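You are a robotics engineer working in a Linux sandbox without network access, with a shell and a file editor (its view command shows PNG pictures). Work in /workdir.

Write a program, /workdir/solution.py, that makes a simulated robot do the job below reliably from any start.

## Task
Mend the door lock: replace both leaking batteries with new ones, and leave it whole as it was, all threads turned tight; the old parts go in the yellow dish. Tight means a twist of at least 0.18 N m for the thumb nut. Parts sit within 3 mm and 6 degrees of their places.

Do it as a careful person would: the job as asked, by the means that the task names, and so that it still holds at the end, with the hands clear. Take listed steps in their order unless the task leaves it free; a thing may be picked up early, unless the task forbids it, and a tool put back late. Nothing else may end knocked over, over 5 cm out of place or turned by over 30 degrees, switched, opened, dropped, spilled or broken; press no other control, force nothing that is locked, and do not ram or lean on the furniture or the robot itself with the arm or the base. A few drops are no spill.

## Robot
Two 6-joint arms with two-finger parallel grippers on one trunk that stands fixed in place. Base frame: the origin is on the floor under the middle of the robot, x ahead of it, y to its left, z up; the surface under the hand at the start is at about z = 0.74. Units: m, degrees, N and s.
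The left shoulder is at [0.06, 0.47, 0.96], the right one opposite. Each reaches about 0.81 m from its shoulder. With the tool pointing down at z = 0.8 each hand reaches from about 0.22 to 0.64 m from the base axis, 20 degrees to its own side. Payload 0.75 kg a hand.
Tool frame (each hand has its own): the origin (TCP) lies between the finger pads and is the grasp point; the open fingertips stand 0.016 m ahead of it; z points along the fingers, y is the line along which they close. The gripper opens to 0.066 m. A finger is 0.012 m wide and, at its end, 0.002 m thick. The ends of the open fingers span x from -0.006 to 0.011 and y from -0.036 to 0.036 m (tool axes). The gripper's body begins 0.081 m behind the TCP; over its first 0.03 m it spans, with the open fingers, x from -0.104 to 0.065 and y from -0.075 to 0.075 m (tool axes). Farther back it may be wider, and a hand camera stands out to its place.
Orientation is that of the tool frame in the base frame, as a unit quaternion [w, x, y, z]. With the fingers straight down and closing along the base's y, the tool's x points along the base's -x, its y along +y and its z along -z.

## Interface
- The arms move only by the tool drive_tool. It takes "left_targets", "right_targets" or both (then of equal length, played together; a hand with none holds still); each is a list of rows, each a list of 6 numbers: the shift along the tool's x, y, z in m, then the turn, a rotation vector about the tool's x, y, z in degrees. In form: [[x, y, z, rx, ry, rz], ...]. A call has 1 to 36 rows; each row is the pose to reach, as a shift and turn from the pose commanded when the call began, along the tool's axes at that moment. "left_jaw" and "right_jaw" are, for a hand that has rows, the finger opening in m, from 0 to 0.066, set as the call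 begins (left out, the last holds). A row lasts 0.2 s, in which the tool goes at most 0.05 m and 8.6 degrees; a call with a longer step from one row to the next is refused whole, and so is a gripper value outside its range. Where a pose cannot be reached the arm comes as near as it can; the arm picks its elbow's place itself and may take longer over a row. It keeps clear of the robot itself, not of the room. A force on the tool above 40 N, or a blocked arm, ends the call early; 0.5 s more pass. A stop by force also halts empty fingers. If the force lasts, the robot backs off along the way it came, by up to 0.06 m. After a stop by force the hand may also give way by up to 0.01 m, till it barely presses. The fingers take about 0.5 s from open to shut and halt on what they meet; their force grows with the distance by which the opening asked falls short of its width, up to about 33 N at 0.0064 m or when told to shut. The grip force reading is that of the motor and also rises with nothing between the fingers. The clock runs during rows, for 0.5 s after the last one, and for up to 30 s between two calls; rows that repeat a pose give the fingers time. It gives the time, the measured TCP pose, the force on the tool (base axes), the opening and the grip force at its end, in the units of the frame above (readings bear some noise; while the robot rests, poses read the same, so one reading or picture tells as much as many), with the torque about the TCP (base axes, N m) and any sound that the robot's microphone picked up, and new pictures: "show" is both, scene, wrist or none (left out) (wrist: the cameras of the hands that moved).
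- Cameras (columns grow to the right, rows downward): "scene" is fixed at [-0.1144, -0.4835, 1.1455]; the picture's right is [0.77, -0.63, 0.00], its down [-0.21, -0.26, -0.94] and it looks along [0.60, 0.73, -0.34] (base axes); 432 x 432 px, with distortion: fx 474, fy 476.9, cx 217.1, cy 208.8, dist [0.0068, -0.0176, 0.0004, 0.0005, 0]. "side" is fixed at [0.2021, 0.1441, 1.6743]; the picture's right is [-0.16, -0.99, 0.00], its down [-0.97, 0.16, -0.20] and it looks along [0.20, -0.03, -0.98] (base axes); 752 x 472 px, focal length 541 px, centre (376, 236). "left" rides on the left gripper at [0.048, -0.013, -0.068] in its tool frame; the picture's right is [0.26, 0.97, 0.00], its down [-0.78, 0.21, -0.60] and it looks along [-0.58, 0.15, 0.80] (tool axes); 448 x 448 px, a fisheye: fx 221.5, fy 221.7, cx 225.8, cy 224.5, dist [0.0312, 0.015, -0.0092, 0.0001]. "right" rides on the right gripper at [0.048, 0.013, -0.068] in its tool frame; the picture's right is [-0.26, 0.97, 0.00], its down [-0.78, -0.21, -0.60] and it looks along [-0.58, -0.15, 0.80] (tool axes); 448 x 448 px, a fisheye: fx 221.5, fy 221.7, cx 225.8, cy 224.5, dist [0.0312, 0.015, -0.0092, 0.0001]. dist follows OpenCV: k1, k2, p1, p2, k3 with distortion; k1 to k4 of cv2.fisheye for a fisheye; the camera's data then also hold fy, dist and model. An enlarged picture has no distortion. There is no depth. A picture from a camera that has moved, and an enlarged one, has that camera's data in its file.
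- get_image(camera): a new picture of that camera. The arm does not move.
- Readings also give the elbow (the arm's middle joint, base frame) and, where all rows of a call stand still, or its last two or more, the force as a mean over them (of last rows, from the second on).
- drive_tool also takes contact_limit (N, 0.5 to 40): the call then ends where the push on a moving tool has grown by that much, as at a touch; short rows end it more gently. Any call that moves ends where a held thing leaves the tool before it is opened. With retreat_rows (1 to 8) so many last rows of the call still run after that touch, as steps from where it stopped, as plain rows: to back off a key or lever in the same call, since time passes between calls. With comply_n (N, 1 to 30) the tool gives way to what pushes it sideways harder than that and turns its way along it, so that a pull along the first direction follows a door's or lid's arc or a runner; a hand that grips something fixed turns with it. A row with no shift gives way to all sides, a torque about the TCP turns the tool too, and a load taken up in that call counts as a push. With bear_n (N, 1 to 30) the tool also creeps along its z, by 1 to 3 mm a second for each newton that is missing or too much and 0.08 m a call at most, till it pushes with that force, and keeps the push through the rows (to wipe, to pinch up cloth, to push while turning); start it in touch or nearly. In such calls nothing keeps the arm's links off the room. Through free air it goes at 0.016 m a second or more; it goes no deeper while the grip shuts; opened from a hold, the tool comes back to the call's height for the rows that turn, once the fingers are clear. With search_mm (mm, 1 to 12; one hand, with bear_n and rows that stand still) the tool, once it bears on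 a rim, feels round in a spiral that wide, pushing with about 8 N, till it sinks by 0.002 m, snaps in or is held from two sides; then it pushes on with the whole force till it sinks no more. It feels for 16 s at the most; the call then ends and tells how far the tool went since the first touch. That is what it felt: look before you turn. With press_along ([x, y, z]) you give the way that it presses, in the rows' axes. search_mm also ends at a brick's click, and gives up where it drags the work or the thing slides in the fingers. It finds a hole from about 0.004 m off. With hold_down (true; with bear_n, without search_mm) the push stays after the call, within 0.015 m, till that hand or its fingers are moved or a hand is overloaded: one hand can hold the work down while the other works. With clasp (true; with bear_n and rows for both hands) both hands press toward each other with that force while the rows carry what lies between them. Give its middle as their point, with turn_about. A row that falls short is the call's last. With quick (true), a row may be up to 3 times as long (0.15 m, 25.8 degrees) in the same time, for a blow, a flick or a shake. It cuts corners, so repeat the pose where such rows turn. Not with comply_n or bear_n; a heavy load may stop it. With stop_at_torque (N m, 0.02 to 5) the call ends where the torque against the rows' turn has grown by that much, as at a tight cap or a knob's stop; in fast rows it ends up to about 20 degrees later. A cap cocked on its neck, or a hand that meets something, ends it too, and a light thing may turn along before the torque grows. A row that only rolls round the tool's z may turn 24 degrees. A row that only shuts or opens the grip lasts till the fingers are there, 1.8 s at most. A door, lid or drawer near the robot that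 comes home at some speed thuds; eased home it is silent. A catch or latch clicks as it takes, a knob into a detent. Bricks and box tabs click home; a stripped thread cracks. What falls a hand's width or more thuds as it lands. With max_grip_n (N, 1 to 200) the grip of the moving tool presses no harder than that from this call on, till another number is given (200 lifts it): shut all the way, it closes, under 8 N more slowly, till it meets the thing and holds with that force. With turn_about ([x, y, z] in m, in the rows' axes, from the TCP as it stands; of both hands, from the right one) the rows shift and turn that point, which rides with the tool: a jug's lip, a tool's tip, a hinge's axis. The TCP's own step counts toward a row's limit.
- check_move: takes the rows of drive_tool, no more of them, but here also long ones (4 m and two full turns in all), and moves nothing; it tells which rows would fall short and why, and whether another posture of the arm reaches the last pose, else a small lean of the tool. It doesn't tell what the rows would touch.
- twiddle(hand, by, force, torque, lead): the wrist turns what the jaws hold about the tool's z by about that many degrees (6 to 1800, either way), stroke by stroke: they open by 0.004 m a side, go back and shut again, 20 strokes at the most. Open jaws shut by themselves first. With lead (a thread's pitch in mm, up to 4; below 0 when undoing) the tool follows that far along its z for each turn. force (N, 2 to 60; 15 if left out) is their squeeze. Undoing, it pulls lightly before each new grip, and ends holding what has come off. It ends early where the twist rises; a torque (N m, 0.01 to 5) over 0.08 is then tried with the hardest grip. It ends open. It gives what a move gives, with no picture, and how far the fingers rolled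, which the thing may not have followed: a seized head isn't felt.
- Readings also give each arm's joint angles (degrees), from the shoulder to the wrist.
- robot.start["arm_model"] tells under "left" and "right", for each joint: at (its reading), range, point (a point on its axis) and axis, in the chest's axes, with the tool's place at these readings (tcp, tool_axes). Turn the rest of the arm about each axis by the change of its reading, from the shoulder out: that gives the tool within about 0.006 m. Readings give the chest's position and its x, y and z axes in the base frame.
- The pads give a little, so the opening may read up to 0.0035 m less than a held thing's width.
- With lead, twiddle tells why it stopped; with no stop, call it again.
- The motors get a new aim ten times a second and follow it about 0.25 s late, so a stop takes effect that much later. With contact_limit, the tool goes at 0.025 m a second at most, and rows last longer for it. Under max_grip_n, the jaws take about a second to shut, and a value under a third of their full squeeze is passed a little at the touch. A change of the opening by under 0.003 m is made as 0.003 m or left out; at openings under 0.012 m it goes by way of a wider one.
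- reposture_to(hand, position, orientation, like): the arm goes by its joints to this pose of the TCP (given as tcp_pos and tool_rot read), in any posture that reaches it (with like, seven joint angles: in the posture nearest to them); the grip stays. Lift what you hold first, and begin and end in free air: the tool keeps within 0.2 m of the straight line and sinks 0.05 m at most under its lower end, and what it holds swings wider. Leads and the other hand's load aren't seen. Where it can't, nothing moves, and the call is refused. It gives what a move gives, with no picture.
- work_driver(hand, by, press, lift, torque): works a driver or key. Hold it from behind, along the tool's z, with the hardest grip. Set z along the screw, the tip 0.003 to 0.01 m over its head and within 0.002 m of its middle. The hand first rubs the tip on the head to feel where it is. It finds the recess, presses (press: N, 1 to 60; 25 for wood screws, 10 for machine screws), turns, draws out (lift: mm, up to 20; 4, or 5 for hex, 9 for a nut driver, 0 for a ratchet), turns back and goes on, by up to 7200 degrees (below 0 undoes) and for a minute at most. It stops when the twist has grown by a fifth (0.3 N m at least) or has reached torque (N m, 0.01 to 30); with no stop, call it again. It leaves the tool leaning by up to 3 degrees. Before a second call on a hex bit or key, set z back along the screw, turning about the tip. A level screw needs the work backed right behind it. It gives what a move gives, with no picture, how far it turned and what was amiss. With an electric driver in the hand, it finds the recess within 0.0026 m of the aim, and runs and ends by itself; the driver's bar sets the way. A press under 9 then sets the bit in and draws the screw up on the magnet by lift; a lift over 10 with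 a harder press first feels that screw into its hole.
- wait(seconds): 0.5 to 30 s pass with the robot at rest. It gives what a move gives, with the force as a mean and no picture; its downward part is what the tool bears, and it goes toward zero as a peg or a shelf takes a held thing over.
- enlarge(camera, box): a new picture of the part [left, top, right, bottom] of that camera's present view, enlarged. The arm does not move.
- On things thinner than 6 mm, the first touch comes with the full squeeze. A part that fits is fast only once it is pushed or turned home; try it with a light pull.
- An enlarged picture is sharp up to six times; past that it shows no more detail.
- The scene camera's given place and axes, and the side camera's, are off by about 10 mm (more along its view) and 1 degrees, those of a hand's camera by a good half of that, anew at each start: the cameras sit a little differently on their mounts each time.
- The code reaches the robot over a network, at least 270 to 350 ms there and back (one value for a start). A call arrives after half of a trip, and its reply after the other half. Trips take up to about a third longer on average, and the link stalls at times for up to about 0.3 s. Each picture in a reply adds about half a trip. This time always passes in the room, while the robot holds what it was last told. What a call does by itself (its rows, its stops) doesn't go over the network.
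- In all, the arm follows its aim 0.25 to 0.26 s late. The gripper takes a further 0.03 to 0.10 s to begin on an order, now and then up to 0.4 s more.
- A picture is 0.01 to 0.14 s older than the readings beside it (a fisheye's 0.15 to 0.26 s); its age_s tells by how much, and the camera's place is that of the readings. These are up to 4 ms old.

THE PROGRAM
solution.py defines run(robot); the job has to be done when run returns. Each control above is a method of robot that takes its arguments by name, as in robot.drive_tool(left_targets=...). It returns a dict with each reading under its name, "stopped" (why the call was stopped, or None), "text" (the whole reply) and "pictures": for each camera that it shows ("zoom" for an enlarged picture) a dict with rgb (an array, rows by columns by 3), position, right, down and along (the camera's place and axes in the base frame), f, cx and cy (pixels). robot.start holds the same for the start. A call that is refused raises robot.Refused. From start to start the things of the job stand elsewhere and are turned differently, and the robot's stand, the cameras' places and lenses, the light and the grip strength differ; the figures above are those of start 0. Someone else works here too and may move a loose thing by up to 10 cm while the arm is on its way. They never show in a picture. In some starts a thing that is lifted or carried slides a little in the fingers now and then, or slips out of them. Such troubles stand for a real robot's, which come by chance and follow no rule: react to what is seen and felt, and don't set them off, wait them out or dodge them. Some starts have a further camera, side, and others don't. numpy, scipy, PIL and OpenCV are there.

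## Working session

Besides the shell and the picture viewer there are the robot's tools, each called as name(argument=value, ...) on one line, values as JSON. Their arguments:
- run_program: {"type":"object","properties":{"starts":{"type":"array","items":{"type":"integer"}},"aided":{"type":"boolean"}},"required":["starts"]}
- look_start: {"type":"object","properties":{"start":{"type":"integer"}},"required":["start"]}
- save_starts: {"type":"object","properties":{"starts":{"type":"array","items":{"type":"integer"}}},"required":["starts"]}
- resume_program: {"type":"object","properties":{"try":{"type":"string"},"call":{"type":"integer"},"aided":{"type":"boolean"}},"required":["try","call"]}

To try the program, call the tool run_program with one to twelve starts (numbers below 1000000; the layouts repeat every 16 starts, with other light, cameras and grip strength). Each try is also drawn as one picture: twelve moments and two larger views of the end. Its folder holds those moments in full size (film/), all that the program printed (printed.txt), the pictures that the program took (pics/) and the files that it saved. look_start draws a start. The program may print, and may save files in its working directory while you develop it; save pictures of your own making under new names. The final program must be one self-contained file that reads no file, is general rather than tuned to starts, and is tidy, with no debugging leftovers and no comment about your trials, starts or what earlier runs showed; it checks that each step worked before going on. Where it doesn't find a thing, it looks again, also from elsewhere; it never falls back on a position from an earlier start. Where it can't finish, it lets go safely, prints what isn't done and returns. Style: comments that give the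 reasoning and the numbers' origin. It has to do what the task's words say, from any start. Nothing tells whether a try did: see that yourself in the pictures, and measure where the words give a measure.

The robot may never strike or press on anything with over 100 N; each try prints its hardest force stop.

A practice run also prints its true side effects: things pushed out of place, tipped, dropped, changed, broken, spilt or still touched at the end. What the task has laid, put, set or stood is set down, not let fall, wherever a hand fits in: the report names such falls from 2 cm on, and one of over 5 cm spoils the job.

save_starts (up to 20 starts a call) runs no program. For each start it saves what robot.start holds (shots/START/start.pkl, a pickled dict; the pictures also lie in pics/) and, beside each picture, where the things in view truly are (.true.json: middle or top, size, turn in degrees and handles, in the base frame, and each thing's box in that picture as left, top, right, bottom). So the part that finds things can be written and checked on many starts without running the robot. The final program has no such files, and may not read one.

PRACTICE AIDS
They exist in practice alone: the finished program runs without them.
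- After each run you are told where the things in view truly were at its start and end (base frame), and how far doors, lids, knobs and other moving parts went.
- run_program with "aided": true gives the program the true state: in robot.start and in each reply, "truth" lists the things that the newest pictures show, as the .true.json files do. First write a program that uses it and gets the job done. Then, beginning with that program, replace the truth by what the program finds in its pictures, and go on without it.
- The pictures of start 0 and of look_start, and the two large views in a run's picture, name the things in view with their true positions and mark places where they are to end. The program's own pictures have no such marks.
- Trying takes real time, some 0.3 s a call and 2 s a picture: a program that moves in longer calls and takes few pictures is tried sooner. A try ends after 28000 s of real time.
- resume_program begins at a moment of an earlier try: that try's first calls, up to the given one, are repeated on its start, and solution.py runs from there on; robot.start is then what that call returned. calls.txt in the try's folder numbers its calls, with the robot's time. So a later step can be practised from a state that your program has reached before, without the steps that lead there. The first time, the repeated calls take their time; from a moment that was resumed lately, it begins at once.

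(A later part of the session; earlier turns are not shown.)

```bash
cd /workdir; for s in 49 51 53; do echo == $s; grep -B12 -A14 "Trying" runs/036_start$s/log.txt | cut -c1-170; done
```

```text
== 49
   see #308 l fresh cell share 0.87 n 55 chi 4 moved [ 0.8 -0.8  0.3] [-0.  -0.1 -0.6]
CHECKPOINT 9 call 308
STEP 9 put on the strap
   cheapest 0.09 ['left', 0, 0, 0]
   see #310 l tray       share 0.89 n 85 chi 1 moved [ 0.  -0.5  0.2] [-0.  -0.1 -0.4]
   see #310 l cell rest  share 0.86 n 23 chi 0 moved [ 0.1 -0.2  0.2] [-0.  0.  0.]
   see #310 l yellow dish share 0.94 n 234 chi 2 moved [-0.9  0.3  0.6] [-0.1  0.  -0.1]
   see #310 l strap      share 0.98 n 168 chi 8 moved [-1.5 -1.9 -0.8] [-0.1  0.2  0.4]
   cheapest 0.09 ['left', 0, 0, 0]
   see #312 l strap      share 0.96 n 168 chi 2 moved [ 0.  -0.2 -0.8] [-0. -0.  0.]
    settle l #313 t 770 p [291.1 110.4 782.3] err [ 0.6 -0.2  0.3] rot [ 0.   0.1 -0.1] w 27.0 F [-0.6, 0.3, -0.8] q6 -38
lower True l #314 t 772 p [291.2 110.1 762.7] err [ 0.8 -0.5  0.7] rot [-0.1 -0.   0.1] w 27.0 F [-1.1, 2.9, 0.2] q6 -38
PRINT Trying again, as the fingers did not close on the strap.
   cheapest 3.09 ['left', 0, 0, 0]
   see #319 l tray       share 0.89 n 72 chi 1 moved [-0.2 -0.4  0.3] [-0.1  0.1 -0.1]
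   see #319 l cell rest  share 0.87 n 23 chi 0 moved [-0.1 -0.1  0.2] [-0.  0. -0.]
   see #319 l yellow dish share 0.95 n 226 chi 3 moved [-0.9  0.2  0.5] [-0.1  0.  -0. ]
   see #319 l strap      share 0.00 n 168 chi 0 moved [ 0. -0. -0.] [0. 0. 0.]
   see #319 l strap      share 0.00 n 168 chi 1 moved [1.  2.1 0. ] [-0.  -0.   1.7]
   see #319 l strap      share 0.76 n 168 chi 27 moved [49.7 43.7  0.2] [ 0.  -0.   0.4]
   cheapest 3.09 ['left', 0, 0, 0]
   see #321 l strap      share 0.84 n 168 chi 22 moved [ 4.  -1.4  1.5] [ 0.  -0.7  0. ]
    settle l #322 t 788 p [328.   55.3 783.4] err [0.5 0.4 1. ] rot [ 0.1  0.1 -0. ] w 27.0 F [-0.6, 1.0, -1.1] q6 -38
lower True l #325 t 794 p [327.8  54.7 762.4] err [ 0.3 -0.2 -0. ] rot [-0.  -0.1  0.1] w 27.0 F [-4.1, 5.2, -1.9] q6 -37
      shut l #326 t 795 p [327.7  54.4 762.6]  w 14.8 F [0.6, -1.8, -0.5] q6 -37
lifts True l #327 t 798 p [327.9  54.1 775.6]  w 14.8 F [0.9, 0.6, -2.4] q6 -37
   see #329 l strap      share 0.94 n 95 chi 22 moved [ 5.6 -0.2 -2. ] [-0.1 -0.9 -0.3]
== 51
CHECKPOINT 9 call 334
STEP 9 put on the strap
   cheapest 0.10 ['left', 0, 0, 0]
   see #336 l tray       share 0.37 n 66 chi 3 moved [ 0.  -2.3  0.1] [-0.   0.1 -0.1]
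   see #336 l tray       share 0.33 n 63 chi 1 moved [-0.  -3.8  0. ] [0.  0.2 1.5]
   see #336 l cell rest  share 0.99 n 55 chi 3 moved [-1.3 -0.4  2.4] [-0.2  0.2 -0.1]
   see #336 l yellow dish share 0.83 n 144 chi 0 moved [ 0.   0.5 -0.3] [-0. -0. -0.]
   see #336 l strap      share 0.95 n 168 chi 1 moved [-0.4 -1.1 -0.6] [-0.1  0.   0.2]
   cheapest 0.10 ['left', 0, 0, 0]
   see #338 l strap      share 0.95 n 168 chi 0 moved [-0.  -0.1 -0.5] [ 0.  -0.1  0. ]
    settle l #339 t 802 p [241.5 220.7 783.4] err [-0.1 -0.1  1.2] rot [-0.1 -0.1  0.2] w 26.9 F [-2.5, 2.5, 0.2] q6 -42
lower False l #342 t 806 p [241.6 221.7 765.6] err [0.1 0.9 3.4] rot [-0.1 -0.3  0.1] w 26.9 F [-0.4, 2.0, 3.7] q6 -41
PRINT Trying again, as the fingers did not get round the strap.
   cheapest 3.10 ['left', 0, 0, 0]
   see #346 l tray       share 0.38 n 60 chi 2 moved [-0.1 -1.3 -0.3] [ 0.   0.  -0.2]
   see #346 l tray       share 0.39 n 63 chi 1 moved [-0.  -3.5 -0.5] [ 0.2 -0.   0.4]
   see #346 l cell rest  share 0.99 n 38 chi 1 moved [-0.3 -0.4  0.7] [-0.1  0.  -0.1]
   see #346 l yellow dish share 0.81 n 123 chi 1 moved [ 0.1  0.1 -0.4] [-0.  -0.   0.1]
   see #346 l strap      share 0.96 n 168 chi 0 moved [ 0.  -0.1 -0.1] [-0.1 -0.   0. ]
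   cheapest 3.10 ['left', 0, 0, 0]
   see #348 l strap      share 0.96 n 168 chi 1 moved [ 0.1  0.2 -0.3] [ 0.  -0.1 -0. ]
    settle l #349 t 819 p [241.5 221.3 782.1] err [-0.1  0.6  0.1] rot [ 0.1  0.2 -0.2] w 26.9 F [-0.9, -1.7, -1.0] q6 -42
lower True l #352 t 824 p [238.8 224.1 763.9] err [-2.7  3.3  1.9] rot [ 0.9  0.6 -0.5] w 26.9 F [-3.7, 5.5, 3.1] q6 -42
      shut l #353 t 826 p [238.9 224.  763.9]  w 14.7 F [-2.6, 5.4, 3.1] q6 -42
lifts True l #354 t 828 p [235.9 226.9 775.1]  w 14.7 F [2.0, -3.3, -2.4] q6 -42
   see #356 l strap      share 0.92 n 89 chi 1 moved [0.3 0.1 0.4] [-0.1 -2.2  0.1]
      probe strap  0.92 [0.3 0.1 0.4] [-0.1 -2.2  0.1] obj 32
== 53
   see #322 l fresh cell share 0.91 n 56 chi 1 moved [ 0.6 -0.5  0.2] [-0.  0.  0.]
CHECKPOINT 9 call 322
STEP 9 put on the strap
   cheapest 0.08 ['left', 0, 0, 0]
   see #324 l tray       share 0.78 n 55 chi 3 moved [-0.2 -1.5  0.7] [-0.2 -0.1 -0.4]
   see #324 l cell rest  share 1.00 n 50 chi 2 moved [-0.8 -0.4  2. ] [-0.1  0.2 -0.1]
   see #324 l yellow dish share 0.96 n 140 chi 1 moved [ 0.2  0.5 -0.7] [-0.  -0.   0.1]
   see #324 l strap      share 0.99 n 168 chi 4 moved [ 0.3 -1.6 -0.2] [-0.1 -0.  -0. ]
   cheapest 0.08 ['left', 0, 0, 0]
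   see #326 l strap      share 0.96 n 168 chi 1 moved [-0.  -0.1  0. ] [ 0.1 -0.3 -0.1]
    settle l #329 t 772 p [240.1 196.5 783.6] err [ 0.1 -0.3  0.9] rot [-0.1 -0.1  0.1] w 27.0 F [-0.7, 2.7, -2.4] q6 -31
lower False l #332 t 777 p [239.5 197.  766.1] err [-0.5  0.1  3.4] rot [-0.2 -0.3  0.2] w 27.0 F [0.9, -1.9, 5.6] q6 -31
PRINT Trying again, as the fingers did not get round the strap.
   cheapest 3.08 ['left', 0, 0, 0]
   see #336 l tray       share 0.75 n 55 chi 0 moved [-0.  -0.1  0. ] [-0.  -0.   0.1]
   see #336 l cell rest  share 1.00 n 26 chi 1 moved [-0.3 -0.1  0.5] [-0.   0.  -0.1]
   see #336 l yellow dish share 0.95 n 107 chi 2 moved [ 0.3  0.6 -0.7] [-0.  -0.   0.2]
   see #336 l strap      share 0.98 n 168 chi 1 moved [-0.1 -0.3 -0.1] [-0.  0. -0.]
   cheapest 3.08 ['left', 0, 0, 0]
   see #338 l strap      share 0.96 n 168 chi 1 moved [ 0.2  0.5 -0. ] [ 0.1 -0.2 -0. ]
    settle l #341 t 792 p [239.7 196.3 781.8] err [-0.4 -0.4 -0.8] rot [-0.5  0.1  0.3] w 27.0 F [1.0, -1.0, 1.0] q6 -31
lower True l #344 t 796 p [238.3 196.8 764.5] err [-1.9  0.1  2. ] rot [-0.1  0.3 -0.2] w 27.0 F [-3.9, 7.9, 6.2] q6 -31
      shut l #345 t 798 p [238.8 196.  764.3]  w 14.8 F [-3.9, 8.8, 7.1] q6 -31
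lifts True l #346 t 801 p [238.7 193.6 774.7]  w 14.8 F [3.9, -3.9, -2.6] q6 -31
   see #348 l strap      share 0.91 n 84 chi 7 moved [0.7 0.3 1.5] [ 0.1 -1.6 -0.5]
      probe strap  0.91 [0.7 0.3 1.5] [ 0.1 -1.6 -0.5] obj 228
   see #348 l strap      share 0.91 n 84 chi 7 moved [0.7 0.3 1.5] [ 0.1 -1.6 -0.5]
```

```bash
cd /workdir; ls; wc -l fin/*; cat mk2.sh; ls runs | tail -30
```

```text
__pycache__
a1.py
a10.py
a11.py
a12.py
a13.py
a14.py
a15.py
a2.py
a3.py
a4.py
a5.py
a6.py
a7.py
a8.py
a9.py
b1.py
b2.py
b3.py
b4.py
b5.py
b6.py
c1.pkl
c1.py
c2.py
c3.py
c4.py
c5.py
c6.py
c7.py
c8.py
cal1.pkl
d1.py
d2.py
d3.py
dev
dev_028
dev_old
dev_old2
dev_old3
dev_old4
e1.py
e2.py
e3.py
e4.py
ed.py
fe.py
fin
fin_029
final.py
fing.pkl
fing2.pkl
lib.py
m.png
m2.png
m_scene.png
map.py
mk.sh
mk2.sh
mm.py
off.py
pics
runs
shots
show.py
solution.py
start0
t1.py
t2.py
tools.py
undefined.py
   426 fin/a_head.py
   305 fin/b_vision.py
   232 fin/c_things.py
   201 fin/d_scene.py
   274 fin/e_hands.py
   587 fin/f_job.py
   137 fin/hooks2.py
  2162 total
#!/bin/bash
# mk2.sh clean | dev [extra.py ...]
cd /workdir; cat fin/[a-f]_*.py > final.py
if [ "$1" = clean ]; then cp final.py solution.py; else shift; cat final.py fin/hooks2.py "$@" > solution.py; fi
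python3 -m py_compile solution.py; awk 'length>120{print FILENAME": "FNR": "length}' fin/[a-f]_*.py
028_start13
028_start14
028_start16
028_start18
028_start19
028_start23
028_start9
029_start30
029_start50
030_start30
030_start50
031_start50
032_start30
032_start50
033_start25
033_start26
033_start27
033_start28
034_start26
035_start26
036_start29
036_start31
036_start40
036_start46
036_start48
036_start49
036_start51
036_start52
036_start53
036_start54
```

```bash
cd /workdir; cat fin/f_job.py
```

```text
# ---------------------------------------------------------------------------------------------------------------------
# The job
# ---------------------------------------------------------------------------------------------------------------------

# Where to look from: arm, TCP, lean. From this height the five views overlap and take in all the bench in reach.
OUTLOOKS = [(0, (0.36, 0.06, 1.0), 0), (0, (0.38, 0.28, 1.0), 0), (0, (0.50, 0.14, 1.0), 15),
            (1, (0.36, -0.14, 1.0), 0), (1, (0.50, -0.08, 1.0), 15)]

STROKE = 160                  # a stroke runs between -160 and 160, short of the wrist's 180 degrees
RISE = MM * 2 * STROKE / 360  # what a nut rises in a stroke, at a pitch of 1 mm
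THREAD = 5.3 * MM             # how far over its seat a nut leaves the thread

# Twists in N m. A nut that runs free reads under SNUG. The task asks for 0.18, and the wrist's friction makes the
# reading up to 0.08 too high, so TIGHT is asked of one reading, and STEADY of a mean of several.
SNUG, TIGHT, STEADY = 0.13, 0.27, 0.24

# How a part goes on, in heights over its seat.
# clear: where it passes over the studs
# entry: where it first meets them, or the clips
# rest: where it comes to lie (a nut on top of its thread)
# press: how far under that it is aimed, for 2.5 N a mm; a cell has to be pressed into its clips
# slack: how far over rest it still counts as home, within the task's 3 mm
# aside: for a part that hides the lock from the camera, the hand's shift (x, y toward the camera) that shows it
Way = namedtuple("Way", "clear entry rest press slack aside", defaults=(None,))
WAYS = {NUT.name: Way(0.009, 0.009, THREAD, 3 * MM, 1.7 * MM, (-0.02, 0)),
        COVER.name: Way(STUD_TOP, 0.012, 0, 3 * MM, 2 * MM, (0, -0.085)),
        STRAP.name: Way(0.022, 0.022, 0, 3 * MM, 2 * MM),
        FRESH.name: Way(0.036, 0.018, 0, 7 * MM, 2.4 * MM)}


class Job(Hands):
    """The steps of the repair. Each begins from wherever its part is now, so after a setback it is simply run again."""

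    def __init__(self, robot):
        super().__init__(robot)
        self.leaflet, self.rest, self.tub = Thing(LEAFLET), Thing(REST), Thing(TUB)
        self.cover, self.strap = Thing(COVER), Thing(STRAP)
        self.nuts, self.old, self.new = ([Thing(kind), Thing(kind)] for kind in (NUT, LEAKING, FRESH))
        self.started = None  # the nut that has been started on its thread
        self.seats = {self.cover: shift(z=COVER_TOP / 2), self.strap: shift(z=PILLAR_TOP + 4.5 * MM)}
        for side, nut, old, new in zip((1, -1), self.nuts, self.old, self.new):
            self.seats[nut] = shift(side * STUD_X, 0, COVER_TOP + 7 * MM)
            self.seats[old] = self.seats[new] = shift(-side * BAY_X, 0, CELL_SEAT) @ spin(90)  # red end to the plus

    def nearest_arm(self, thing):
        return min(self.arms, key=lambda arm: arm.distance(thing.centre))

    @property
    def worker(self):
        """The arm that works on the lock. The other one only fetches and takes away what this one cannot reach."""
        return self.nearest_arm(self.lock)

    def seat(self, part, height=0.0):
        """Note the part as sitting on the lock, with the play in mm and degrees that its holes or clips leave it."""
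        play = 0.1 if part.kind is NUT else 0.6
        self.put(part, shift(z=height) @ self.seats[part], spread(play, 0.2, 0.2, play), self.lock)

    def off_seat(self, part, place):
        """How a place lies from the part's seat: the distance sideways, and the height."""
        x, y, z = apply(inv(self.lock.place @ self.seats[part]), place[:3, 3])
        return np.hypot(x, y), z

    def height(self, part):
        return self.off_seat(part, part.world)[1]

    def over_lock(self, point):
        if not self.lock.known:
            return False
        return (np.abs(apply(inv(self.lock.place), point) - PLATE_CENTRE)[:2] < PLATE_HALF[:2] + 0.012).all()

    # Finding ---------------------------------------------------------------------------------------------------------

    def outlook(self, side, point, lean, enlarged=None):
        arm, point = self.arms[side], np.array(point)
        self.stow(self.other(arm))
        self.travel(arm, arm.lean(point, lean) @ shift(*point) @ DOWN, OPEN)
        return self.picture(arm, enlarged)

    def taken(self, shot, thing, point):
        """Whether what shows there is the thing's twin. No two of them come within 14 mm, middle to middle. One
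        picture tells distance poorly, so a twin anywhere along the line of sight counts too."""
        sight = unit(point - shot.camera[:3, 3])
        twins = np.array([other.centre - point for other in self.things
                          if other is not thing and other.kind.half == thing.kind.half]).reshape(-1, 3)
        return ((norm(twins, axis=1) < 0.014) | (norm(np.cross(twins, sight), axis=1) < CELL_RADIUS)).any()

    def candidates(self, shots, thing, least, floor):
        """Where the thing's colours show, but not in the leaflet's drawings, nor at the lock's height beside it."""
        for place in colour_search(shots, thing.kind, floor, least):
            point = place[:3, 3]
            drawn = thing is not self.leaflet and self.leaflet.known and apply(inv(self.leaflet.place), point)[1] > 0.01
            if not drawn and not self.taken(shots[-1], thing, point) and (floor <= TRAY_Z or self.over_lock(point)):
                yield place

    def confirm(self, shot, thing, place):
        """Check a candidate by its edges. Colours give a place to about a centimetre, and a part that has fallen may
        lie askew on something. The leaflet is only to be kept clear of, so its colour is enough."""
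        if thing is self.leaflet:
            self.put(thing, place, spread(10, 1, 0.1, 2))
            return True
        if thing is self.lock:  # its two nuts do not tell which end is which
            return self.identify(shot, thing, [place, place @ spin(180)], spread(8, 0.7, 0.1, 3))
        if thing not in self.seats:
            return self.identify(shot, thing, [place], spread(10, 0.7, 0.1, 3 if thing is self.tray else 5))
        raised = place[2, 3] - thing.kind.half[2] > DISH_Z
        found = self.identify(shot, thing, [place], spread(8, 12 if raised else 4, 8, 12), least=0.6)
        if found and self.taken(shot, thing, thing.centre):
            thing.place = None
        return thing.known

    def survey(self):
        """Calibrate both cameras and look over the bench. Seeing the same things from several postures also gives
        the joint offsets. What is not found is searched for again before the first part is touched."""
        for arm in self.arms:
            arm.wake()
            if not self.find_mount(arm):
                self.stow(arm)  # for another background
                raise Setback("the %s hand's camera does not show its fingers" % arm.side)
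        for part in (*self.nuts, self.cover, self.strap, *self.old):
            self.seat(part)
        # The least score of each thing's colours: small things blur more, and so score less.
        wanted = [(self.tray, 0.75), (self.leaflet, 0.7), (self.lock, 0.55), (self.dish, 0.7),
                  (self.rest, 0.75), (self.tub, 0.7), (self.new[0], 0.45), (self.new[1], 0.45)]
        shots = []
        for outlook in OUTLOOKS:
            shots.append(self.outlook(*outlook))
            for thing, least in wanted:
                if not thing.known:
                    self.discover(shots, thing, least)
                elif thing is not self.leaflet:
                    self.measure(shots[-1], thing)
        self.missing = [thing for thing in (self.tray, self.lock, self.dish, *self.new) if not thing.known]

    def discover(self, shots, thing, least):
        """Tray and leaflet are too large for one picture; any other thing has to lie wholly in the last one."""
        shot, large = shots[-1], thing in (self.tray, self.leaflet)
        floor = BENCH_Z if large or thing is self.tub else TRAY_Z
        for place in self.candidates(shots if large else [shot], thing, least, floor):
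            in_view = large or shot.colours(block(thing.kind.half[0] * (X + Y), place[:3, 3]))[1].all()
            if in_view and self.confirm(shot, thing, place):
                return

    def outlooks_over(self, thing):
        """Outlooks on a thing's last place: from above, then lower from either side."""
        arm = self.nearest_arm(thing)
        out = arm.outward(thing.centre)
        points = [thing.centre * [1, 1, 0] - back * out + aside * np.cross(Z, out) + height * Z
                  for back, aside, height in ((0.06, 0, 0.97), (0.03, 0.07, 0.92), (0.03, -0.07, 0.92))]
        return [(self.arms.index(arm), point, 15) for point in points
                if arm.reaches(arm.lean(point, 15) @ shift(*point) @ DOWN)]

    def find(self, thing):
        """Look for a thing that has been moved or dropped: round its last place, then over the whole bench."""
        last, near = (thing.world, self.outlooks_over(thing)) if thing.known else (None, [])
        thing.place = thing.holder = None
        for i, outlook in enumerate(near + OUTLOOKS):
            shot = self.outlook(*outlook)
            if (i < len(near) and self.found_on_seat(shot.arm, thing, last) or self.found_by_colour(shot, thing, last)
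                    or i < len(near) and self.found_by_outline(shot, thing, last)):
                if thing in (self.cover, self.strap) and last is not None and thing.world[:3, 0] @ last[:3, 0] < 0:
                    thing.place = thing.place @ spin(180)  # both ends look alike, so the smaller turn is the likelier
                return
        raise Trouble("the %s is nowhere to be seen" % thing.kind.name)

    def found_on_seat(self, arm, thing, last):
        """A part that was lost over its seat has most likely stayed there, perhaps some millimetres high."""
        if thing not in self.seats or not self.lock.known or self.off_seat(thing, last)[0] > 0.01:
            return False
        shot = self.picture(arm, self.lock.extent(0.015))
        self.track(shot, self.lock, DRIFTS)
        return self.identify(shot, thing, [self.seats[thing]], spread(0.5, 3, 1, 1), self.lock, 0.6)

    def found_by_colour(self, shot, thing, last):
        """A part may lie in the tray, on the plate or on the cover; the floor nearest to its last height is searched
        first. Faint candidates too get a close look."""
        floors = [TRAY_Z] + ([PLATE_Z, PLATE_Z + COVER_TOP] if thing in self.seats else [])
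        height = TRAY_Z if last is None else last[2, 3] - thing.kind.half[2]
        for floor in sorted(floors, key=lambda z: abs(z - height)):
            for place in self.candidates([shot], thing, 0.3, floor):
                around = apply(place, block(np.array(thing.kind.half) + 0.03))
                if self.confirm(self.picture(shot.arm, around) if thing in self.seats else shot, thing, place):
                    return True
        return False

    def found_by_outline(self, shot, thing, last):
        """The bare lock and the black cover have little colour. Their outlines are tried at the last place, and then
        on a grid that, with the doubt round each point, covers the 10 cm by which someone may move a thing."""
        if thing not in (self.lock, self.cover):
            return False
        lying = shift(*last[:2, 3], TRAY_Z + thing.kind.half[2]) @ spin(heading(last[:2, 0]))
        around = [shift(*step) @ lying for step in block((0.09, 0.09, 0), step=0.031)]
        doubt = spread(12, 0.7, 0.1, 10) if thing is self.lock else spread(12, 8, 6, 10)
        return (self.identify(shot, thing, [lying], doubt, least=0.75)
                or self.identify(shot, thing, around, doubt, least=0.6))

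    def look_at_lock(self, arm):
        """The lock lies loose and creeps as it is worked on, so it is measured before every touch."""
        shot = self.picture(arm, self.lock.extent(0.015))
        self.see(shot, self.lock)
        return shot

    # Taking off ------------------------------------------------------------------------------------------------------

    def fetch(self, thing, detour):
        """Bring the open fingers round a thing and give the grip. A loose thing is seen twice on the way down, first
        with its neighbours, whose known places correct the arm's offsets in this posture."""
        mounted = thing.holder is self.lock
        for back in ((HOVER,) if mounted else (0.08, HOVER)):
            grip = self.choose_grip(thing, detour)
            arm = grip.arm
            self.stow(self.other(arm))
            hover = self.grip_pose(thing.kind, thing.world, grip)[0] @ shift(z=-back)
            self.travel(arm, hover, OPEN if thing is self.cover else 0.05)
            if mounted:
                shot = self.look_at_lock(arm)
            else:
                shot = self.picture(arm, thing.extent(0.06 if back > HOVER else 0.02))
            for neighbour in (self.tray, self.rest, self.dish):
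                if neighbour.known and back > HOVER:
                    self.track(shot, neighbour, DRIFTS[:2], 0.6)
            if not self.track(shot, thing, DRIFTS * (0.3 if mounted else 1)):
                self.missing.append(thing)
                self.fail_grip(thing, grip, "there is no sign of the %s")
        self.reach_for(thing, grip)
        return grip

    def regrip(self, nut, grip, wrist, along_pad=0.0):
        """Let go of a nut on its stud, roll the wrist back to this angle, see how high the nut is, and take it again.
        The hand is centred anew each time, as off the axis a stroke would drag the lock round."""
        arm = grip.arm
        arm.jaws(opening_round(2 * NUT_RADIUS))
        arm.roll(wrist)
        shot = self.picture(arm, self.lock.extent(0.015))
        found = self.track(shot, self.lock, DRIFTS)
        self.loosen(nut, spread(0, 0.5, 0, 0))
        if not (found and self.track(shot, nut, 0.3 * DRIFTS)):
            self.missing += [self.lock, nut]
            raise Setback("the thumb nut is not to be seen on its stud")
        upright = turn_onto(arm.tool[:3, 2], -Z) @ arm.tool[:3, :3]
        arm.settle(pose(upright, self.grip_pose(NUT, nut.world, grip)[0][:3, 3]) @ shift(-along_pad), 0.8 * MM)
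        self.shut_on(nut, grip)

    @staticmethod
    def turn(arm, wrist, **options):
        """Turn a gripped nut; a growing wrist angle undoes it. Tells whether it went all the way."""
        free = arm.roll(wrist, **options)
        if arm.width < NUT_RADIUS:
            raise Setback("the fingers have come off the thumb nut")
        return free

    def unscrew(self, nut, grip):
        """As many strokes as the thread needs and about one to spare, on which the nut only rides on its stud. A tight
        nut is broken loose slowly. After that, a twist of 0.2 N m means that it has jammed, and is not forced."""
        arm = grip.arm
        for _ in range(max(2, int((THREAD - self.height(nut)) / RISE + 1.6))):
            self.regrip(nut, grip, -STROKE)
< truncated lines 257-293 >
...f.shut_on(part, grip)
        height, start = self.height(part), arm.tool
        self.hold(part, grip)
        if part.kind in CELLS:
            self.lever(part)
        if not self.comes_free(part):
            self.go(arm, start, 0.003)
            self.seat(part, height)
            raise Setback("the %s has not come off" % part.kind.name)
        self.go(arm, shift(z=0.05 if part is self.cover else 0.04) @ start, 0.005)

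    def pick(self, thing, detour):
        """Get the thing into a hand, wherever it is. Tells whether it is seen there."""
        if thing.holder is self.lock:
            self.take_off(thing)
        elif not isinstance(thing.holder, Arm):
            grip = self.fetch(thing, detour)
            self.shut_on(thing, grip)
            self.hold(thing, grip)
            if not self.lifts(grip.arm):
                self.lose(thing)
                raise Setback("the %s is caught on something" % thing.kind.name)
            self.go(grip.arm, shift(z=0.012) @ grip.arm.tool)
        self.stow(self.other(thing.holder))
        return self.see_load(thing.holder)

    def park(self, arm, taker):
        """Set the load down on a free spot near by, in the tray if there is room, and within the taker's reach."""
        thing = self.load(arm)
        points = block((0.16, 0.36, 0), (0.39, 0.1, 0), 0.0125)
        points[:, 2] = [self.floor(point) for point in points]
        points = points[points[:, 2] < DISH_Z]
        costs = 10 * norm((points - thing.centre)[:, :2], axis=1) + 3 * (points[:, 2] < TRAY_Z)
        costs += 60 * (taker.distance(points) - 0.55).clip(0)
        for cell in self.new:  # a hand that leans to take a fresh cell needs 15 cm round it
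            if cell.known and cell.holder is None:
                costs += 25 * (0.15 - norm((points - cell.centre)[:, :2], axis=1)).clip(0)
        if thing.kind in CELLS:
            spot = self.choose_spot(arm, points, costs, range(0, 360, 30), (0, 10), 0.012, taker)
        else:
            # Where both arms reach is kept free for passing cells over, and long parts lie square to the tray.
            costs += 15 * (0.72 - self.other(arm).distance(points)).clip(0)
            yaws = list(heading(self.tray.place[:2, 0]) + np.arange(0, 360, 90))
            yaws += [heading(thing.world[:2, 0])] * (thing.kind is NUT)
            spot = self.choose_spot(arm, points, costs, yaws, (0,), 0.012)
        if spot is None:
            raise Trouble("there is no room to put down the " + thing.kind.name)
        self.set_down(arm, spot)

    def lay_aside(self, part):
        if part.holder or self.over_lock(part.centre):
            self.pick(part, self.prefer_worker)
            self.park(part.holder, self.worker)

    def in_dish(self, cell):
        return cell.holder is None and self.dish.covers(cell.centre)

    def throw_out(self, cell):
        """Lay a leaking cell in the dish. An arm that reaches it only at a stretch would drag the dish, so it puts
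        the cell down for the other one; each such round makes it less choosy."""
        for limit in (4, 10, 16, np.inf):
            if self.in_dish(cell):
                break
            self.pick(cell, lambda arm, held: 3 * (arm is not self.nearest_arm(self.dish)))
            arm = cell.holder
            points = apply(self.dish.place, block((0.04, 0.024, 0), (0, 0, -8.5 * MM), 0.008))  # on its floor
            costs = 10 * norm(points - self.dish.centre, axis=1)
            yaws = heading(self.dish.place[:2, 0]) + np.arange(0, 360, 15)
            spot = self.choose_spot(arm, points, costs, yaws, range(0, 26, 5), 0.006, limit=limit)
            if spot:
                self.set_down(arm, spot, self.dish)
            else:
                self.park(arm, self.other(arm))
        if not self.in_dish(cell):
            raise Trouble("the leaking cell cannot be brought into the dish")
        self.put(cell, inv(self.dish.place) @ cell.place, spread(2, 0.5, 1, 5), self.dish)  # it moves with the dish

    # Putting on ------------------------------------------------------------------------------------------------------

    def seat_pose(self, part, height):
        """The tool's pose at which the part in its fingers is this high over its seat."""
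        return self.lock.place @ shift(z=height) @ self.seats[part] @ inv(part.place)

    def sits_well(self, part, arm, held):
        """Whether a part that is held so can be put on. A nut has to be on the tool's axis to be turned. The fingers
        round a cell have to go between the clips, which leave them 4 mm at either side."""
        if arm is not self.worker:
            return False
        if part.kind is NUT:
            return angle(held[:3, 2], -Z) < 4 and abs(held[0, 3]) < 2 * MM
        held = level(held, -Z)
        pad = apply(inv(held), [PAD, 0, TIP - part.kind.bite])
        central = part.kind is not FRESH or abs(pad[0]) < 2 * MM and abs(held[1, 0]) < 0.3
        return central and angle(held[:3, 2], -Z) < 11 and arm.reaches(self.lock.place @ self.seats[part] @ inv(held))

    def check_seat_in_hand(self, part):
        if not (self.see_load(part.holder) and self.sits_well(part, part.holder, part.place)):
            raise Setback("the %s has slid in the fingers" % part.kind.name)

    def line_up(self, part):
        """Bring the part to 4 mm over its entry. Part and lock are measured by the same camera from nearly the same
        posture, so that the arm's errors cancel."""
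        arm, way = part.holder, WAYS[part.kind.name]
        if part.kind is NUT:
            # A nut may go on at any angle: with the wrist at 60 degrees, 220 are left to start the thread.
            upright = arm.joints_for(shift(*(self.lock.place @ self.seats[part])[:3, 3]) @ DOWN)
            if upright is None:
                raise Trouble("the stud is out of reach")
            turn = inv(arm.tool_at(np.r_[upright[:5], 60])) @ self.seat_pose(part, 0)
            part.place = part.place @ spin(-heading(turn[:2, 0]))
        aside = shift(*way.aside * np.sign(arm.mount[:2, 3])) if way.aside else np.eye(4)
        self.travel(arm, self.seat_pose(part, way.clear + 0.013) @ aside)
        self.check_seat_in_hand(part)
        self.look_at_lock(arm)
        arm.settle(self.seat_pose(part, way.clear + 0.012), 1.5 * MM)
        arm.settle(self.seat_pose(part, way.entry + 4 * MM), 0.8 * MM)
        self.check_seat_in_hand(part)
        if not way.aside:
            self.look_at_lock(arm)
        arm.settle(self.seat_pose(part, way.entry + 4 * MM), 0.5 * MM)

    def push_home(self, part):
        """Go down by 8 mm at a time, which is 20 N if the part is stuck. Where it stalls, the push grows and a part
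        that goes over the studs is wiggled. A cell is home when its clips snap or it is down to its seat."""
        arm, way = part.holder, WAYS[part.kind.name]
        stalls, snapped = 0, False
        while stalls < 3:
            before = self.height(part)
            depth = max(before - 8 * MM, way.rest - way.press) - stalls * 2 * MM
            arm.move(self.seat_pose(part, depth), 0.002, free=False)
            stalled = before - self.height(part) < 2 * MM
            if stalled and part.kind is not FRESH and self.height(part) > way.rest + way.slack:
                arm.wiggle((3 + stalls) * MM)
            self.check(arm)
            sideways, height = self.off_seat(part, part.world)
            astray = sideways > 3.5 * MM  # more than a hole's radius: it has slid down beside the stud
            home = height < way.rest + way.slack and not astray
            snapped = snapped or part.kind is FRESH and "snap" in arm.reply["text"]
            if astray or home and (snapped or part.kind is not FRESH):
                break
            stalls += stalled
        if not (home or snapped):
            raise Setback("the %s did not go in" % part.kind.name)
        self.seat(part, way.rest)
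        if part.kind is NUT:
            self.started = part
            self.turn(arm, -STROKE, rate=12)  # with the push still on, so that the thread catches
        arm.follow([arm.q])  # takes the push off

    def put_on(self, part):
        """A part that the other arm has fetched, or that sits badly in the fingers, is put down and taken anew."""
        def detour(arm, held):
            return 2.5 * (not self.sits_well(part, arm, held)) + (arm is not self.worker)

        for _ in range(4):
            if self.pick(part, detour) and self.sits_well(part, part.holder, part.place):
                self.line_up(part)
                self.push_home(part)
                return
            self.park(part.holder, self.worker)
        raise Trouble("the %s cannot be taken square" % part.kind.name)

    def tighten(self, nut):
        """Run the nut down: six strokes do it, and twice as many are allowed. While it is still high it is pressed on
        its thread, and for the last two strokes the wrist slows, as a stop takes effect 0.25 s late."""
        arm = self.worker
        for _ in range(12):
            self.regrip(nut, Grip(arm), STROKE)
            height = self.height(nut)
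            if height > THREAD - 1.5 * MM:
                arm.move(shift(z=-3 * MM) @ arm.tool, free=False)
            free = self.turn(arm, -STROKE, rate=22 if height > 2 * RISE else 6, stop_at_torque=SNUG)
            arm.follow([arm.q])
            if free:
                nut.place = shift(z=-np.clip(height, 0, RISE)) @ nut.place
            elif self.comes_tight(nut):
                return
        self.started = None
        raise Setback("the thumb nut does not come tight")

    def comes_tight(self, nut):
        """Turn a snug nut tight and measure the twist at rest. On the tool's axis the nut is near the pads' edge and
        would roll off it, so it is taken 2.5 mm nearer their middle. The twist rises by 0.011 N m a degree: slow rows
        keep the overshoot small, and each further step adds 0.03 N m."""
        arm, twists = self.worker, []
        self.regrip(nut, Grip(arm), STROKE, 2.5 * MM)
        stopped = not self.turn(arm, STROKE - 60, rate=3, stop_at_torque=TIGHT)
        for _ in range(6):
            self.turn(arm, arm.aim[5] - 2.5, rate=1)
            twists.append(-arm.settled_twist())
            if stopped and twists[-1] > TIGHT:
                return True
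        return np.mean(twists[2:]) > STEADY

    def install(self, part):
        """Put a part on, let go, and check in a picture that it sits within the task's 3 mm and 6 degrees."""
        arm = self.worker
        if part is self.started and part.holder is self.lock:
            self.fetch(part, lambda other, held: 0 if other is arm else np.inf)
        else:
            self.put_on(part)
        if part.kind is NUT:
            self.tighten(part)
        self.withdraw(arm)
        self.seat(part)
        arm.jaws(OPEN)
        found, off = self.probe(self.look_at_lock(arm), part, spread(0.5, 2, 2, 1))
        if found.share < 0.55 or off[2] > 2.5 * MM or norm(off[3:5]) > 5:
            self.started = None
            self.missing.append(part)
            raise Setback("the %s does not sit in its place" % part.kind.name)

    # The whole -------------------------------------------------------------------------------------------------------

    def count(self, host, cells, step):
        """See both cells in the lock or the dish at once, as twins look alike and someone else is about. One that is
        not there is searched for, and on the next attempt its step is done again."""
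        for cell in cells:
            if cell.holder is not host:
                self.persist(partial(step, cell))
        shot = self.outlook(*(self.outlooks_over(host) + OUTLOOKS)[0], host.extent(0.015))
        self.see(shot, host)
        unseen = [cell for cell in cells if not self.track(shot, cell, 0.3 * DRIFTS)]
        for cell in unseen:
            self.find(cell)
        if any(cell.holder is not host for cell in cells):
            raise Setback("a %s is not where it was put" % cells[0].kind.name)

    def steps(self):
        """The job in its order, each step with the words for it."""
        def each(words, step, parts):
            return [(words % part.kind.name, partial(step, part)) for part in parts]

        return [("find the things on the bench", self.survey),
                *each("take off a %s", self.lay_aside, self.nuts),
                *each("take off the %s", self.lay_aside, (self.cover, self.strap)),
                *each("put a %s in the dish", self.throw_out, self.old),
                *each("put in a %s", self.install, self.new),
                ("count the fresh cells in the lock", partial(self.count, self.lock, self.new, self.install)),
                *each("put on the %s", self.install, (self.strap, self.cover)),
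                *each("put on and tighten a %s", self.install, self.nuts),
                ("count the leaking cells in the dish", partial(self.count, self.dish, self.old, self.throw_out))]

    def recover(self):
        """Get the hands up from among the things, the tallest of which ends at z = 0.81, and find what is missing."""
        for arm in self.arms:
            if arm.tool[2, 3] < 0.85:
                if self.load(arm):
                    self.go(arm, shift(z=0.03) @ arm.tool)
                else:
                    self.withdraw(arm)
        while self.missing:
            self.find(self.missing[0])
            self.missing.pop(0)

    def persist(self, step):
        for attempt in range(8):
            try:
                if attempt or self.missing:
                    self.recover()
                return step()
            except Setback as setback:
                print("Trying again, as %s." % setback)
        raise Trouble("one step has failed eight times")

    def leave(self, arm):
        """Free the hand and stow it. A load is parked or, failing that, lowered until it touches, and let go there."""
        faults = Trouble, self.robot.Refused
        with suppress(*faults):
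            if self.load(arm):
                self.go(arm, shift(z=0.03) @ arm.tool)
                self.park(arm, arm)
        with suppress(*faults):
            if self.load(arm):
                arm.move(shift(z=TRAY_Z + TIP - arm.tool[2, 3]) @ arm.tool, 0.005, contact_limit=12)
                self.load(arm).place = None
            if arm.tool[2, 3] < 0.85:
                self.withdraw(arm)
        with suppress(*faults):
            self.stow(arm)


def run(robot):
    job = Job(robot)
    steps = job.steps()
    try:
        while steps:
            job.persist(steps[0][1])
            steps.pop(0)
        print("Both cells are changed, the old ones lie in the dish, and the lock is closed with its nuts tight.")
    except (Trouble, robot.Refused, np.linalg.LinAlgError) as reason:
        print("Stopped, as %s. Not done: %s." % (reason, "; ".join(words for words, _ in steps)))
    finally:
        for arm in job.arms:
            job.leave(arm)
```

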